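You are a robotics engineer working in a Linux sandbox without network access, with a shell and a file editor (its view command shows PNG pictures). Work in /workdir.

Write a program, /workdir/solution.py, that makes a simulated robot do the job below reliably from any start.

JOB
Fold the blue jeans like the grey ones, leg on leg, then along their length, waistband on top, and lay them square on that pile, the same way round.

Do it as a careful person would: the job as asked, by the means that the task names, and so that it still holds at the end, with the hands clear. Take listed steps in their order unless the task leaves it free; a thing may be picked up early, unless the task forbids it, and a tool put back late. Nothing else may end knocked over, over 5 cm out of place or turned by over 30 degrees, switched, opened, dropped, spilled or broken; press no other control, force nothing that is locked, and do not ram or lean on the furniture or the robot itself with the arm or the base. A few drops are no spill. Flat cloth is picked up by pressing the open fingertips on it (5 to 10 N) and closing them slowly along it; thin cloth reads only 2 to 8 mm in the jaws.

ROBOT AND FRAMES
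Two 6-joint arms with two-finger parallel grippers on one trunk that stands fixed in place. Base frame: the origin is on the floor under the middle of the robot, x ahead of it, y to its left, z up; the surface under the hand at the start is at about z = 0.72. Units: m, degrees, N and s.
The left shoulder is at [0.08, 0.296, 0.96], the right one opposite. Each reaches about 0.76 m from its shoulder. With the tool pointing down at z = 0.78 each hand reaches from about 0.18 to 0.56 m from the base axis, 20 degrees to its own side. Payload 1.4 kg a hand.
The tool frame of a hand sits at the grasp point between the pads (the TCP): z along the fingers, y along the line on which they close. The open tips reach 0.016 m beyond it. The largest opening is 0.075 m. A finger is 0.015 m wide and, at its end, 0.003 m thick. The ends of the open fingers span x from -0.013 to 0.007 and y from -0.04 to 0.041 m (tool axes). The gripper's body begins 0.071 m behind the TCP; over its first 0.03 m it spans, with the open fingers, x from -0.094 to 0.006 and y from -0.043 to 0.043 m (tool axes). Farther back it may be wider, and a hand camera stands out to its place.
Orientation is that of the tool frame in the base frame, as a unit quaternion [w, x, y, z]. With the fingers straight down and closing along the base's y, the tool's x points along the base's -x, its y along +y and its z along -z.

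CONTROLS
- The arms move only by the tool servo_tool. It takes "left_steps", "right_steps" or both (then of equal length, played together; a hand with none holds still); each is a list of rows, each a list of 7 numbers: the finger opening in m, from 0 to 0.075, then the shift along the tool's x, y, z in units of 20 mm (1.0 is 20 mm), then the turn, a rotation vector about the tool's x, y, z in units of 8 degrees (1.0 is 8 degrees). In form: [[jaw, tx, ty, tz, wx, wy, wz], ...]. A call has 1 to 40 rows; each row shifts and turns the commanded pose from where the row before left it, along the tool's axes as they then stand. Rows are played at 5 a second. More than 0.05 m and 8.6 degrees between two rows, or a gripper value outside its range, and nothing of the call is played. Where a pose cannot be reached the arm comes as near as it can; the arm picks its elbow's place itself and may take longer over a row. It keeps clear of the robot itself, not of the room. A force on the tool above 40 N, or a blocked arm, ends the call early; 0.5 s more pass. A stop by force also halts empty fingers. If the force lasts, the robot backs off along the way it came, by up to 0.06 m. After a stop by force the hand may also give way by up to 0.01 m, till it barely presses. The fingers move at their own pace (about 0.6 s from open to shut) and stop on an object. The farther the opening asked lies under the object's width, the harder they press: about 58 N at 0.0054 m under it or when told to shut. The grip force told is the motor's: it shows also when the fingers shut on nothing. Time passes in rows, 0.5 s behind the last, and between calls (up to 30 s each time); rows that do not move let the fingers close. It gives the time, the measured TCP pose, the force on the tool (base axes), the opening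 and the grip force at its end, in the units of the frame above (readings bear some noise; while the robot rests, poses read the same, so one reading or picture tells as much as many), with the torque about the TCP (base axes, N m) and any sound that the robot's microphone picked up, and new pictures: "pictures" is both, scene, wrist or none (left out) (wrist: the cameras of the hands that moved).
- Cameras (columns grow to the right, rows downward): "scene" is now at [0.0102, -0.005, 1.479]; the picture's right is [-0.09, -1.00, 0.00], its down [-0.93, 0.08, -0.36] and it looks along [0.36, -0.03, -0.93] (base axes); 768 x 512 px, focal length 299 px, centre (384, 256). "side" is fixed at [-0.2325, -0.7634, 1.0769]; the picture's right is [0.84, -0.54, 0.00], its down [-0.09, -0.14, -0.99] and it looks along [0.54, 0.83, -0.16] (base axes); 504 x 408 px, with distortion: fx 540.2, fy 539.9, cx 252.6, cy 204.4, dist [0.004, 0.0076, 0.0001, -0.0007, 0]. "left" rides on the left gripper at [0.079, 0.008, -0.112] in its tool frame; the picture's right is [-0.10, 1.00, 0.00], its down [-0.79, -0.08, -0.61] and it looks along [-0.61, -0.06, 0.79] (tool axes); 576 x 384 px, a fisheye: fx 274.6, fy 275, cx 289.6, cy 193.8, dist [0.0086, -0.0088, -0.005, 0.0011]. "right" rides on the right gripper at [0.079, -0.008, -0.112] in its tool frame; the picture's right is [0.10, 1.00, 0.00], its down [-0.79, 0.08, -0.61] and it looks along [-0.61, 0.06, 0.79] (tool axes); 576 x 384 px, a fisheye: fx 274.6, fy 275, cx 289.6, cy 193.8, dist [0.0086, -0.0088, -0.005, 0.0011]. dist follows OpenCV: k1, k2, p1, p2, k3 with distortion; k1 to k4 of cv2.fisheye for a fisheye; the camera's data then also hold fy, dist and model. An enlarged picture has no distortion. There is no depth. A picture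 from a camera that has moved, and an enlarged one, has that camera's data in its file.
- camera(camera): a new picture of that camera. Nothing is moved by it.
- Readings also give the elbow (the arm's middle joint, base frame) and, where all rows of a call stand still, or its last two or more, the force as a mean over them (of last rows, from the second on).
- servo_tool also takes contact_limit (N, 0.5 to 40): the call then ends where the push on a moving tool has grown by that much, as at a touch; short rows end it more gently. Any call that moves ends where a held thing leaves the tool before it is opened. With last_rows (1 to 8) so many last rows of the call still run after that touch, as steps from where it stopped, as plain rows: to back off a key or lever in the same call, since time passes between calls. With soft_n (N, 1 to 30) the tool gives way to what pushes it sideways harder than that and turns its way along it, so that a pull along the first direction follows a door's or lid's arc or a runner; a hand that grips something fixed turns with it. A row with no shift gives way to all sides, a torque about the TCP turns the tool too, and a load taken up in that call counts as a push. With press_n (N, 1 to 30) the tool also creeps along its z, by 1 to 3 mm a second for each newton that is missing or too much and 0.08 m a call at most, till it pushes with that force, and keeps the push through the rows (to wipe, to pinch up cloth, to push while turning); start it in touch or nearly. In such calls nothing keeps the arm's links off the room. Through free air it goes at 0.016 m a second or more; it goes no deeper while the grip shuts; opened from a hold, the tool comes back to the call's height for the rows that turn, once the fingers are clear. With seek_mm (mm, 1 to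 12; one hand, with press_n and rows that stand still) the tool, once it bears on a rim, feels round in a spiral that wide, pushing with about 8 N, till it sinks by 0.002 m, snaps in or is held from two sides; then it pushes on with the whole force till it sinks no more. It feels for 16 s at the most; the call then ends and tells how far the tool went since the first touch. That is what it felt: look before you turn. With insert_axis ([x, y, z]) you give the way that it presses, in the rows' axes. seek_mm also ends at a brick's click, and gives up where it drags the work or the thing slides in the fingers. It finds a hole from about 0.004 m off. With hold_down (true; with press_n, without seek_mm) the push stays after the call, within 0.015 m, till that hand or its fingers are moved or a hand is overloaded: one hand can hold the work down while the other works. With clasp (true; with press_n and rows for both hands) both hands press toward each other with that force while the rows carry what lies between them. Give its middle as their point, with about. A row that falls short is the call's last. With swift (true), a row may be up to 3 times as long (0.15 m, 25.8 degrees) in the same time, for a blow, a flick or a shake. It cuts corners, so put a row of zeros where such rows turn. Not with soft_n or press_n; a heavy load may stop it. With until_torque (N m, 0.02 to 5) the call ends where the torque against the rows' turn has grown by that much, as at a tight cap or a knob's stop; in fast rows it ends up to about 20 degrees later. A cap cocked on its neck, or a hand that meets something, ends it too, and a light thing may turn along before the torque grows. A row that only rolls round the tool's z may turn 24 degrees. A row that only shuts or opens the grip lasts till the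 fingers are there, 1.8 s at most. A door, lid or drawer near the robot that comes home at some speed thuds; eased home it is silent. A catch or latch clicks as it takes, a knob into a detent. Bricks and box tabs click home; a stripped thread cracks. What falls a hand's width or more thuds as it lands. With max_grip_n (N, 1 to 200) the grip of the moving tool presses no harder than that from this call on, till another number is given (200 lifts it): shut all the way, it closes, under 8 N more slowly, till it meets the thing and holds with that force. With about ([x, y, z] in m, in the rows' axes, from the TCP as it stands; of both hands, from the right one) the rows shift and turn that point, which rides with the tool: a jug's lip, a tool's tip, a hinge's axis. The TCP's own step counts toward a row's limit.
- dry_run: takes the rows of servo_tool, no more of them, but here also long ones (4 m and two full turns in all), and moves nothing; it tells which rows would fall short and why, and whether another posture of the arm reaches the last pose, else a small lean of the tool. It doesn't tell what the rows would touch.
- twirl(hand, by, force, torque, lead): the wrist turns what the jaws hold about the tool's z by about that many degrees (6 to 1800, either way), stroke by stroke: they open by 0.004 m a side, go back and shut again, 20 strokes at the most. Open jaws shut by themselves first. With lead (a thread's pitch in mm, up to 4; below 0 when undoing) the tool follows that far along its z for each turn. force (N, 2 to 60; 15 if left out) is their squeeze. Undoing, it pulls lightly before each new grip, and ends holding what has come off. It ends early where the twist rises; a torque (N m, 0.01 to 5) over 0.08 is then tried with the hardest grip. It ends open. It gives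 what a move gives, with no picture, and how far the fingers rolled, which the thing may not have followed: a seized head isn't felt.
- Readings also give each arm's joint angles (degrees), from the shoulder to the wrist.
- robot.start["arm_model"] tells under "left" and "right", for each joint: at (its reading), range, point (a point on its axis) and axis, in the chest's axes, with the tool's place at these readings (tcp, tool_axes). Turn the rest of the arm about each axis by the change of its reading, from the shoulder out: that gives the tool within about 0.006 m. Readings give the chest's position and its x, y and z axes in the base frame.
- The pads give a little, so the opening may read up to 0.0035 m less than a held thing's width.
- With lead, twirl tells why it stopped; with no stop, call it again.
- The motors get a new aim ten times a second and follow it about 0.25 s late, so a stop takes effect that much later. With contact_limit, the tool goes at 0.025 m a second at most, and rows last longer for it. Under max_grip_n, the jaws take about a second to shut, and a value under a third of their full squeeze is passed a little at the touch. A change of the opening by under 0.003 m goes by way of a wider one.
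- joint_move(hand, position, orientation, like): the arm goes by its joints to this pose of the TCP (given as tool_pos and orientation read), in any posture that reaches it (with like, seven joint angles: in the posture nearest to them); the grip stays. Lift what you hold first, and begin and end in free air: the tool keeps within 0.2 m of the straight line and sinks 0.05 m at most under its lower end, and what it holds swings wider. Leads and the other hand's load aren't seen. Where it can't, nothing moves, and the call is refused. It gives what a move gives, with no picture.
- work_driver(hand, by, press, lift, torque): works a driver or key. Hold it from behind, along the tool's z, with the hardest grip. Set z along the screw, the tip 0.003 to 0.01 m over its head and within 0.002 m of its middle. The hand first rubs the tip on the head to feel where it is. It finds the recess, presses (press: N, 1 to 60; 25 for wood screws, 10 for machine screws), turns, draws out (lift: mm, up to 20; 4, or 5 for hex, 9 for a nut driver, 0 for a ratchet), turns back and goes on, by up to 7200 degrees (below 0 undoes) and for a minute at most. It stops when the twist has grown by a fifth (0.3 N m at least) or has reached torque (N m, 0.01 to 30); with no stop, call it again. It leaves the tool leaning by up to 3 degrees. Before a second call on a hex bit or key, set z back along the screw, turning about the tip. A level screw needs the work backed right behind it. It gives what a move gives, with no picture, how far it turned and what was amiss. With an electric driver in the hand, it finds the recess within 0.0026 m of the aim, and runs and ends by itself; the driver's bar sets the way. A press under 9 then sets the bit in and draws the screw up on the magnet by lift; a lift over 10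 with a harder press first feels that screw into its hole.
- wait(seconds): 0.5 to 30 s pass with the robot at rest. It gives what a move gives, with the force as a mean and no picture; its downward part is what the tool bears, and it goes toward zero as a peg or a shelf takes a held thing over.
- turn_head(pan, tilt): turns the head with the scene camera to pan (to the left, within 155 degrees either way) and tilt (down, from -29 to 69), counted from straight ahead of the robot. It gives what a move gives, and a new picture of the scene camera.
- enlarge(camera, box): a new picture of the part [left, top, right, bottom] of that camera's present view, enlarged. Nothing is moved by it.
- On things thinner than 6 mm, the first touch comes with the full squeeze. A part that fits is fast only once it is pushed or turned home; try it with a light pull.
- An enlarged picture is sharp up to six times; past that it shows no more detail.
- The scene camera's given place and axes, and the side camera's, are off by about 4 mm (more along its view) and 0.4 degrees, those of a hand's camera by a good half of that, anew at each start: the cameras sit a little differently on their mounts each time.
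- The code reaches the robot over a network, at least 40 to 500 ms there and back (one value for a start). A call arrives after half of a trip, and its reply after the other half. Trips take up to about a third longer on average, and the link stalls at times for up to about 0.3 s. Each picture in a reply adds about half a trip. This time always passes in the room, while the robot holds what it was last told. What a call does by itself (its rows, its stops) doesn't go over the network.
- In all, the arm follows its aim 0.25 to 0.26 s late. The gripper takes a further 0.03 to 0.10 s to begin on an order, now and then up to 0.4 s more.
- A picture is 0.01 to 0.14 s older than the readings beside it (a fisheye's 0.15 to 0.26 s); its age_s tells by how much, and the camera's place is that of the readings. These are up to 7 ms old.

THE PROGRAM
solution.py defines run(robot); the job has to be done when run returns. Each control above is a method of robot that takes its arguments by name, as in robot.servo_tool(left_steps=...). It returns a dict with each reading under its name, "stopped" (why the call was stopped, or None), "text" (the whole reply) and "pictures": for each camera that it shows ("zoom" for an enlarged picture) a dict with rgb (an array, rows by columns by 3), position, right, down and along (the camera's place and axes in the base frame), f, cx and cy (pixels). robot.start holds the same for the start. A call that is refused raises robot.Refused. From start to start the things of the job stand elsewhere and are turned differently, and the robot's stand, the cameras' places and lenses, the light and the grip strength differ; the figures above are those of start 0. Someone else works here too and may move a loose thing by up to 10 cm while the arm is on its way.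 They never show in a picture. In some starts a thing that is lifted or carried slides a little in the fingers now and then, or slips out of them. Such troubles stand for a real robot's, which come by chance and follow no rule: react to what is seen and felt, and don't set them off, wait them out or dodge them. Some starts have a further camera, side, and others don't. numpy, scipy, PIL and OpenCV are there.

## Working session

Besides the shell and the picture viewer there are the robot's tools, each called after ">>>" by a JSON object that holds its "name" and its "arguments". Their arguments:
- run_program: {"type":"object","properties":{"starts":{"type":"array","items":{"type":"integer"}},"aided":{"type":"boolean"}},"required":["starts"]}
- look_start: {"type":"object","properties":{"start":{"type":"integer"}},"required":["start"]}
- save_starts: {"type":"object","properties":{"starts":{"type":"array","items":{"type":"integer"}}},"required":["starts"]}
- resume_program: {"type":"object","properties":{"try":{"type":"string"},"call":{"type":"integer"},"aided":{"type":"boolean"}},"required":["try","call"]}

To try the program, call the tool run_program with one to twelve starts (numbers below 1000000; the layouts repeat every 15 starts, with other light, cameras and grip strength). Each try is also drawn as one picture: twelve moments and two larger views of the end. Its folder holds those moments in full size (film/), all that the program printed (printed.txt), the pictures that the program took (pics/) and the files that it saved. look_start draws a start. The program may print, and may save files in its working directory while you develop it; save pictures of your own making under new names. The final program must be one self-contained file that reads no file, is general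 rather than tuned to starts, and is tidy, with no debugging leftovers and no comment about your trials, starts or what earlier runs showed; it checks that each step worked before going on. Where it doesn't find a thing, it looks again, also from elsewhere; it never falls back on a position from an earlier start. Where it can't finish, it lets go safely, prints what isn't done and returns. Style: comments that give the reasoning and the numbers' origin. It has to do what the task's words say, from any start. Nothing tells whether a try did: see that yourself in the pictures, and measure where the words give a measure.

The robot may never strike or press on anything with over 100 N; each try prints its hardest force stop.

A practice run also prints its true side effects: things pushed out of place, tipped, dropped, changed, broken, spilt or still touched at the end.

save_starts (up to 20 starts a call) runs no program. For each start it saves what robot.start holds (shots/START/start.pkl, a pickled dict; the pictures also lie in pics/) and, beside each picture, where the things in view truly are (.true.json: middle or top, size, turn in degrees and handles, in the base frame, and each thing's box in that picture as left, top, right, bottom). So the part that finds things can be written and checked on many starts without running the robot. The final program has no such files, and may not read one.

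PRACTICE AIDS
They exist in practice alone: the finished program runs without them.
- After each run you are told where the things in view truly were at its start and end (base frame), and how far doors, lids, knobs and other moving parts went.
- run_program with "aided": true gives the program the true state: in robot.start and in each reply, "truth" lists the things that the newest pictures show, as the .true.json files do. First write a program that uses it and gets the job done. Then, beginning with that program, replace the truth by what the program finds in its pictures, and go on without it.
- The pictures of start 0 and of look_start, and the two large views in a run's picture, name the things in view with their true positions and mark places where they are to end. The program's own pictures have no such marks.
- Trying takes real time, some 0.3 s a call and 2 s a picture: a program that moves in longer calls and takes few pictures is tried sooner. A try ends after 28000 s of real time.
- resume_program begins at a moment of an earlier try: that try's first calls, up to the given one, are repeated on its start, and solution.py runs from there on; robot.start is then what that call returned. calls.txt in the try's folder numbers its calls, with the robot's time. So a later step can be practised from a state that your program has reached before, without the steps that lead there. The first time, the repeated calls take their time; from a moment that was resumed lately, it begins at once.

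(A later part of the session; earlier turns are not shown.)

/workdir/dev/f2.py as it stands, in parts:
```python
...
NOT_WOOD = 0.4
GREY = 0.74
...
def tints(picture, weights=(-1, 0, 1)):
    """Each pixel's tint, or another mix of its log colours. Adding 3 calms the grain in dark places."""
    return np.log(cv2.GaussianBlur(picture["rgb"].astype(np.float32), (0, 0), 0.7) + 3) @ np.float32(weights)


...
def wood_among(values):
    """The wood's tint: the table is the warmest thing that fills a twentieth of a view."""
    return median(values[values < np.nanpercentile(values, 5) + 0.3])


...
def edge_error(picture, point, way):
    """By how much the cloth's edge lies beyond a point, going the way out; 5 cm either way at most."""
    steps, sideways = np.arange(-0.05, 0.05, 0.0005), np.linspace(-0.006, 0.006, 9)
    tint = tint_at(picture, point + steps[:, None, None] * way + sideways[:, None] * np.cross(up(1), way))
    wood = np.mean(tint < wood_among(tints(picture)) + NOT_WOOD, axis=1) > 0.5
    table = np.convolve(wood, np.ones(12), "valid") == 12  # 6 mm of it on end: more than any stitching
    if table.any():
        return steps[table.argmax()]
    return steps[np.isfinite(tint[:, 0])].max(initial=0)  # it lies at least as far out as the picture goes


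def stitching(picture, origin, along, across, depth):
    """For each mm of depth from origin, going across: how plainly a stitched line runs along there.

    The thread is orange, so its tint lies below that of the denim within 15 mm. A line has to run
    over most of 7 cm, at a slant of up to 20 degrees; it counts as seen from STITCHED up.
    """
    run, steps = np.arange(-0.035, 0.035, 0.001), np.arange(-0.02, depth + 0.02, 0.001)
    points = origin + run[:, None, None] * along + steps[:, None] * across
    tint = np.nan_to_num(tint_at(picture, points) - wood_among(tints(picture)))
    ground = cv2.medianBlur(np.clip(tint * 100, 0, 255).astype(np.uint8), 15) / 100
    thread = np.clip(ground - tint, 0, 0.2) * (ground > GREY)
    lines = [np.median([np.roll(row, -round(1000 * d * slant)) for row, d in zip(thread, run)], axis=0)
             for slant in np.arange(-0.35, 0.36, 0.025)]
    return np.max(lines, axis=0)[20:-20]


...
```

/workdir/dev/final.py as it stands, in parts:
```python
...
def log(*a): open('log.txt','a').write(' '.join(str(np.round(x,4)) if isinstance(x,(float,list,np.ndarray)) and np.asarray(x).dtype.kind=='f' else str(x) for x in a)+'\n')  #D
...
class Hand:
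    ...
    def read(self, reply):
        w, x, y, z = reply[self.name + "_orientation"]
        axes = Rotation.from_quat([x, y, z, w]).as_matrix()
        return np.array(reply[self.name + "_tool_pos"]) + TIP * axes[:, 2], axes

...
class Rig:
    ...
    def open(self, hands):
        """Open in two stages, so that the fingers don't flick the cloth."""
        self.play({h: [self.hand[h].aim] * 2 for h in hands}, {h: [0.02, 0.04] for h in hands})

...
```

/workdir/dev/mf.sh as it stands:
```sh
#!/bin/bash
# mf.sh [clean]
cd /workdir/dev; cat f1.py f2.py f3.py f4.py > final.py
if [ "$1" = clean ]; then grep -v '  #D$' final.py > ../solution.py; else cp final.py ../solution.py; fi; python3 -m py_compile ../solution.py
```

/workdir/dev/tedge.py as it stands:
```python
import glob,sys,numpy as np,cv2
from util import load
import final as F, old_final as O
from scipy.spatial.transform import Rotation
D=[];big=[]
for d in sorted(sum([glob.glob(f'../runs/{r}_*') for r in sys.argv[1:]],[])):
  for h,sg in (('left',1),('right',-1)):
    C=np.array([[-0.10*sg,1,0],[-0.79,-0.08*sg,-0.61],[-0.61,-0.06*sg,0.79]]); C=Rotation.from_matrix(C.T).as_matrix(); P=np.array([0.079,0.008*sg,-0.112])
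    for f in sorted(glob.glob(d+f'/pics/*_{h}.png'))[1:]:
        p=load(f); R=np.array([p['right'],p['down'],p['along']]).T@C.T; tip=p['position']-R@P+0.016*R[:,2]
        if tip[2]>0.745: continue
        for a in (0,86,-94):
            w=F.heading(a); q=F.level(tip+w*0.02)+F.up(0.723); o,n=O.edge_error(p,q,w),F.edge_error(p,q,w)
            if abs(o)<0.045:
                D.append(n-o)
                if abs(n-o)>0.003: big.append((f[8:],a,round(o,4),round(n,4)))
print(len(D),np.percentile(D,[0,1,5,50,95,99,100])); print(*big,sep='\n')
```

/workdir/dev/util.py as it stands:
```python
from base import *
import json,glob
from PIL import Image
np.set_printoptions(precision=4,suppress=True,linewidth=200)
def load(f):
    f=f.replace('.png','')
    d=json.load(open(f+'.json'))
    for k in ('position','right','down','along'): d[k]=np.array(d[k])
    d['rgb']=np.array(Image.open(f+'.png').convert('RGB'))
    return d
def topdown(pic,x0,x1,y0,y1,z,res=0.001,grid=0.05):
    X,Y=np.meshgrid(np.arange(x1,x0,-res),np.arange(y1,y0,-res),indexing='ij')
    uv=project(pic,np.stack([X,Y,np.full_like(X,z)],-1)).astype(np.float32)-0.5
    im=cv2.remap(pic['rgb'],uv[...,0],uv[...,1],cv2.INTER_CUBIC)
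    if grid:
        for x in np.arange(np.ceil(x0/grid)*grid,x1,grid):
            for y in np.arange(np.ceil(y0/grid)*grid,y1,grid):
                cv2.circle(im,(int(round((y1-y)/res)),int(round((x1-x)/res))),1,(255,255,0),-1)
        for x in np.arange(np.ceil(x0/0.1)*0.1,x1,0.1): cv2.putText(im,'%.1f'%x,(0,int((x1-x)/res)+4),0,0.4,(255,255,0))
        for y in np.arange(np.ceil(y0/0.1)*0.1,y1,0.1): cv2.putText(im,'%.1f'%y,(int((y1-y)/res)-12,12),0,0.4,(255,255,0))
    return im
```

```bash
cd /workdir/dev; python3 - <<'E'
s=open('f2.py').read()
a=s.index("    wood = np.mean(tint < wood_among(tints(picture)) + NOT_WOOD, axis=1) > 0.5\n")
b=s.index("\n\ndef stitching(")
s=s[:a]+'''    tint -= wood_among(tints(picture))
    wood, denim = (np.mean(kind, axis=1) > 0.5 for kind in (tint < NOT_WOOD, tint > GREY))  # a finger is neither
    if not wood.any():
        return steps[np.isfinite(tint[:, 0])].max(initial=0)  # it lies at least as far out as the picture goes
    wrong = np.cumsum(wood) - np.cumsum(denim)
    return steps[wrong == wrong.min()][-1]  # the cut that sorts the fewest wrongly
'''+s[b:]
open('f2.py','w').write(s)
E
./mf.sh; python3 tedge.py 043 044 045 2>&1 | tail -40 | cut -c1-110
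```

```text
580 [-0.0585 -0.0186  0.      0.      0.      0.      0.    ]
('043_start268/pics/017_left.png', 86, np.float64(0.0265), np.float64(0.002))
('043_start270/pics/030_left.png', 86, np.float64(0.0205), np.float64(0.0085))
('043_start272/pics/055_right.png', -94, np.float64(0.017), np.float64(0.0105))
('043_start273/pics/077_right.png', -94, np.float64(0.0255), np.float64(0.0065))
('043_start273/pics/082_right.png', -94, np.float64(0.0255), np.float64(0.007))
('043_start273/pics/091_right.png', -94, np.float64(0.026), np.float64(0.0075))
('043_start273/pics/104_right.png', -94, np.float64(0.024), np.float64(0.008))
('043_start273/pics/109_right.png', -94, np.float64(0.024), np.float64(0.0075))
('043_start274/pics/065_right.png', -94, np.float64(0.0225), np.float64(0.007))
('043_start277/pics/010_left.png', 86, np.float64(0.0195), np.float64(-0.001))
('044_start279/pics/065_right.png', 0, np.float64(0.031), np.float64(0.027))
('044_start282/pics/008_left.png', 86, np.float64(0.0215), np.float64(-0.004))
('044_start292/pics/010_left.png', 86, np.float64(0.0205), np.float64(-0.0025))
('045_start293/pics/018_right.png', 86, np.float64(-0.023), np.float64(-0.036))
('045_start293/pics/021_right.png', 86, np.float64(-0.0325), np.float64(-0.045))
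('045_start308/pics/021_right.png', -94, np.float64(0.014), np.float64(-0.0445))
```

```bash
cd /workdir/dev; (timeout 250 python3 fake2.py 0 4; timeout 250 python3 fake2.py tuck 8) 2>&1 | tail -20
```

```text
Not done: laying them square on the pile. Reason: the folded jeans are not of the pile's size.
start 0 time 153 calls 68
Not done: laying them square on the pile. Reason: they lie 68 mm and 12 degrees off the pile.
start 4 time 179 calls 74
Not done: laying them square on the pile. Reason: the folded jeans are not of the pile's size.
start 8 time 214 calls 98
```

```bash
cd /workdir/dev; (timeout 250 python3 fake2.py flap 0; timeout 250 python3 fake2.py gap 4) 2>&1 | tail -20; cat lg.sh; cat fin.py
```

```text
Not done: laying them square on the pile. Reason: the folded jeans are not of the pile's size.
start 0 time 244 calls 104
Not done: laying them square on the pile. Reason: the folded jeans are not of the pile's size.
start 4 time 167 calls 72
for d in ../runs/$1_*; do echo -n "== ${d##*start} "; grep -E "MISS|  w |strip|seam|bundle|band|misfit|final|GAVE|AGAIN|TEXT|MOVED|pull|flip|gap|drew|room|corner" $d/log.txt | sed -E "s/\[\[.*//; s/ t [0-9.]+$//; s/'//g; s/^strip ([0-9.]+ [0-9.]+).*/strip \1/; s/near far .* flip/flip/; s/ hang.*//; s/ +/ /g; s/ 0\. \]/]/; s/left/L/; s/right/R/; s/seam [0-9.]+: //; s/ mm, /:/; s/ short of goal ([-0-9.]+).*/ sg \1/" | tr '\n' ';'; echo; done
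# fin.py run : the last zoom of each start at pile height, with the true pile outline
from util import *
import sys,re
T={0:(.358,-.507,-88),1:(.349,-.503,-76),2:(.398,-.686,-96),3:(.408,-.523,-92),4:(.423,-.393,-100),5:(.375,-.574,-112),6:(.413,-.549,-87),7:(.364,-.58,-100),8:(.506,-.446,-105),9:(.381,-.554,-91),10:(.405,-.505,-108),11:(.466,-.465,-111),12:(.393,-.493,-94),13:(.382,-.49,-81),14:(.394,-.619,-93)}
ims=[]; res=0.0011
for d in sorted(glob.glob(f'/workdir/runs/{sys.argv[1]}_*'),key=lambda d:int(re.findall(r'start(\d+)',d)[0])):
    k=int(re.findall(r'start(\d+)',d)[0]); p=load(sorted(glob.glob(d+'/pics/*zoom.png'))[-1])
    l=[l for l in open(d+'/log.txt') if l.startswith('pile')][-1]; v=[float(x) for x in re.findall(r'-?\d+\.\d*',l)]; c=v[:2]; h=np.radians(v[3])
    a=topdown(p,c[0]-0.2,c[0]+0.2,c[1]-0.19,c[1]+0.19,0.795,res,grid=0)[:362,:344]
    a=np.clip(a*(115/np.median(a[a>0])),0,255).astype(np.uint8)
    D=np.array([np.cos(h),np.sin(h)]); N=np.array([-D[1],D[0]])
    for u,w in ((1,1),(1,-1),(-1,-1),(-1,1)):
        q=u*0.132*D+w*0.1*N; cv2.circle(a,(int((0.19-q[1])/res),int((0.2-q[0])/res)),3,(255,255,0),-1)
    cv2.putText(a,str(k),(4,22),0,0.7,(255,255,255),2); ims.append(np.pad(a,((0,2),(0,2),(0,0))))
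while len(ims)%4: ims.append(ims[0]*0)
Image.fromarray(np.vstack([np.hstack(ims[i:i+4]) for i in range(0,len(ims),4)])).save('/workdir/pics/m.png')
```

>>> {"name": "run_program", "arguments": {"starts": [334,335,336,337,338,339,340,341,342,343,344,346]}}

```text
start 334: the program ran to its end; ended at 141 s after 58 calls; force stops 0; side effects: none; picture: runs/046_start334/film.png
truly, at the start (base frame, m): blue jeans middle [0.452, 0.129, 0.724]
truly, at the end (base frame, m): blue jeans middle [0.419, -0.391, 0.788]; gold baseball topper middle [0.226, -0.846, 0.763], turned 45.0 degrees; gold acorn nut middle [0.322, -0.842, 0.74], turned 45.0 degrees; folded grey jeans middle [0.424, -0.394, 0.76], turned -100.0 degrees
Done: the jeans lie on the pile, 11 mm and 2 degrees off it.

start 335: the program ran to its end; ended at 183 s after 77 calls; force stops 0; side effects: none; picture: runs/046_start335/film.png
truly, at the start (base frame, m): blue jeans middle [0.417, -0.048, 0.724]
truly, at the end (base frame, m): blue jeans middle [0.374, -0.573, 0.788]; folded grey jeans middle [0.376, -0.574, 0.76], turned -112.0 degrees; folded grey jeans middle [0.383, -0.576, 0.733], turned -115.0 degrees
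Done: the jeans lie on the pile, 10 mm and 1 degrees off it.

start 336: the program ran to its end; ended at 149 s after 63 calls; force stops 0; side effects: none; picture: runs/046_start336/film.png
truly, at the start (base frame, m): blue jeans middle [0.452, -0.012, 0.724]
truly, at the end (base frame, m): blue jeans middle [0.425, -0.531, 0.791]; folded grey jeans middle [0.414, -0.549, 0.76], turned -87.0 degrees; folded grey jeans middle [0.422, -0.548, 0.733], turned -89.0 degrees
Done: the jeans lie on the pile, 3 mm and 6 degrees off it.

start 337: the program ran to its end; ended at 197 s after 81 calls; force stops 0; side effects: none; picture: runs/046_start337/film.png
truly, at the start (base frame, m): blue jeans middle [0.417, -0.048, 0.724]
truly, at the end (base frame, m): blue jeans middle [0.368, -0.572, 0.789]; folded grey jeans middle [0.364, -0.58, 0.76], turned -100.0 degrees; folded grey jeans middle [0.372, -0.581, 0.733], turned -103.0 degrees
Done: the jeans lie on the pile, 7 mm and 3 degrees off it.

start 338: the program ran to its end; ended at 190 s after 69 calls; force stops 0; side effects: none; picture: runs/046_start338/film.png
truly, at the start (base frame, m): blue jeans middle [0.523, 0.059, 0.724]
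truly, at the end (base frame, m): blue jeans middle [0.507, -0.457, 0.788]; gold baseball topper middle [0.297, -0.917, 0.763], turned 45.0 degrees
Done: the jeans lie on the pile, 11 mm and 4 degrees off it.

start 339: the program ran to its end; ended at 169 s after 68 calls; force stops 0; side effects: none; picture: runs/046_start339/film.png
truly, at the start (base frame, m): blue jeans middle [0.452, -0.012, 0.724]
truly, at the end (base frame, m): blue jeans middle [0.386, -0.542, 0.79]; folded grey jeans middle [0.381, -0.554, 0.76], turned -91.0 degrees; folded grey jeans middle [0.389, -0.553, 0.733], turned -94.0 degrees
Done: the jeans lie on the pile, 4 mm and 3 degrees off it.

start 340: the program ran to its end; ended at 192 s after 76 calls; force stops 0; side effects: none; picture: runs/046_start340/film.png
truly, at the start (base frame, m): blue jeans middle [0.417, 0.023, 0.724]
truly, at the end (base frame, m): blue jeans middle [0.418, -0.509, 0.788]; folded grey jeans middle [0.405, -0.506, 0.76], turned -108.0 degrees; folded grey jeans middle [0.413, -0.507, 0.733], turned -111.0 degrees; gold baseball topper middle [0.191, -0.952, 0.763], turned 45.0 degrees
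Done: the jeans lie on the pile, 3 mm and 2 degrees off it.

start 341: the program ran to its end; ended at 171 s after 69 calls; force stops 0; side effects: none; picture: runs/046_start341/film.png
truly, at the start (base frame, m): blue jeans middle [0.487, 0.023, 0.724]
truly, at the end (base frame, m): blue jeans middle [0.488, -0.469, 0.788]; folded grey jeans middle [0.466, -0.465, 0.76], turned -111.0 degrees
Done: the jeans lie on the pile, 11 mm and 1 degrees off it.

start 342: the program ran to its end; ended at 142 s after 60 calls; force stops 0; side effects: none; picture: runs/046_start342/film.png
truly, at the start (base frame, m): blue jeans middle [0.417, 0.023, 0.724]
truly, at the end (base frame, m): blue jeans middle [0.392, -0.481, 0.788]; folded grey jeans middle [0.393, -0.494, 0.76], turned -94.0 degrees; folded grey jeans middle [0.401, -0.493, 0.733], turned -97.0 degrees; gold baseball topper middle [0.191, -0.952, 0.763], turned 45.0 degrees
Done: the jeans lie on the pile, 12 mm and 6 degrees off it.

start 343: the program ran to its end; ended at 182 s after 78 calls; force stops 0; side effects: none; picture: runs/046_start343/film.png
truly, at the start (base frame, m): blue jeans middle [0.417, 0.023, 0.724]; folded grey jeans middle [0.382, -0.49, 0.76], turned -81.0 degrees; folded grey jeans middle [0.39, -0.488, 0.733], turned -83.0 degrees
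truly, at the end (base frame, m): blue jeans middle [0.397, -0.487, 0.788]; folded grey jeans middle [0.382, -0.49, 0.76], turned -81.0 degrees; folded grey jeans middle [0.39, -0.488, 0.733], turned -83.0 degrees
Done: the jeans lie on the pile, 17 mm and 2 degrees off it.

start 344: the program ran to its end; ended at 173 s after 72 calls; force stops 0; side effects: none; picture: runs/046_start344/film.png
truly, at the start (base frame, m): blue jeans middle [0.452, -0.083, 0.724]
truly, at the end (base frame, m): blue jeans middle [0.403, -0.616, 0.792]; folded grey jeans middle [0.394, -0.619, 0.76], turned -93.0 degrees; folded grey jeans middle [0.402, -0.618, 0.733], turned -95.0 degrees
Done: the jeans lie on the pile, 8 mm and 3 degrees off it.

start 346: the program ran to its end; ended at 186 s after 72 calls; force stops 0; side effects: none; picture: runs/046_start346/film.png
truly, at the start (base frame, m): blue jeans middle [0.417, 0.023, 0.724]
truly, at the end (base frame, m): blue jeans middle [0.356, -0.501, 0.792]; folded grey jeans middle [0.349, -0.503, 0.76], turned -76.0 degrees; folded grey jeans middle [0.357, -0.5, 0.733], turned -79.0 degrees; gold baseball topper middle [0.191, -0.952, 0.763], turned 45.0 degrees
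Done: the jeans lie on the pile, 10 mm and 2 degrees off it.
```

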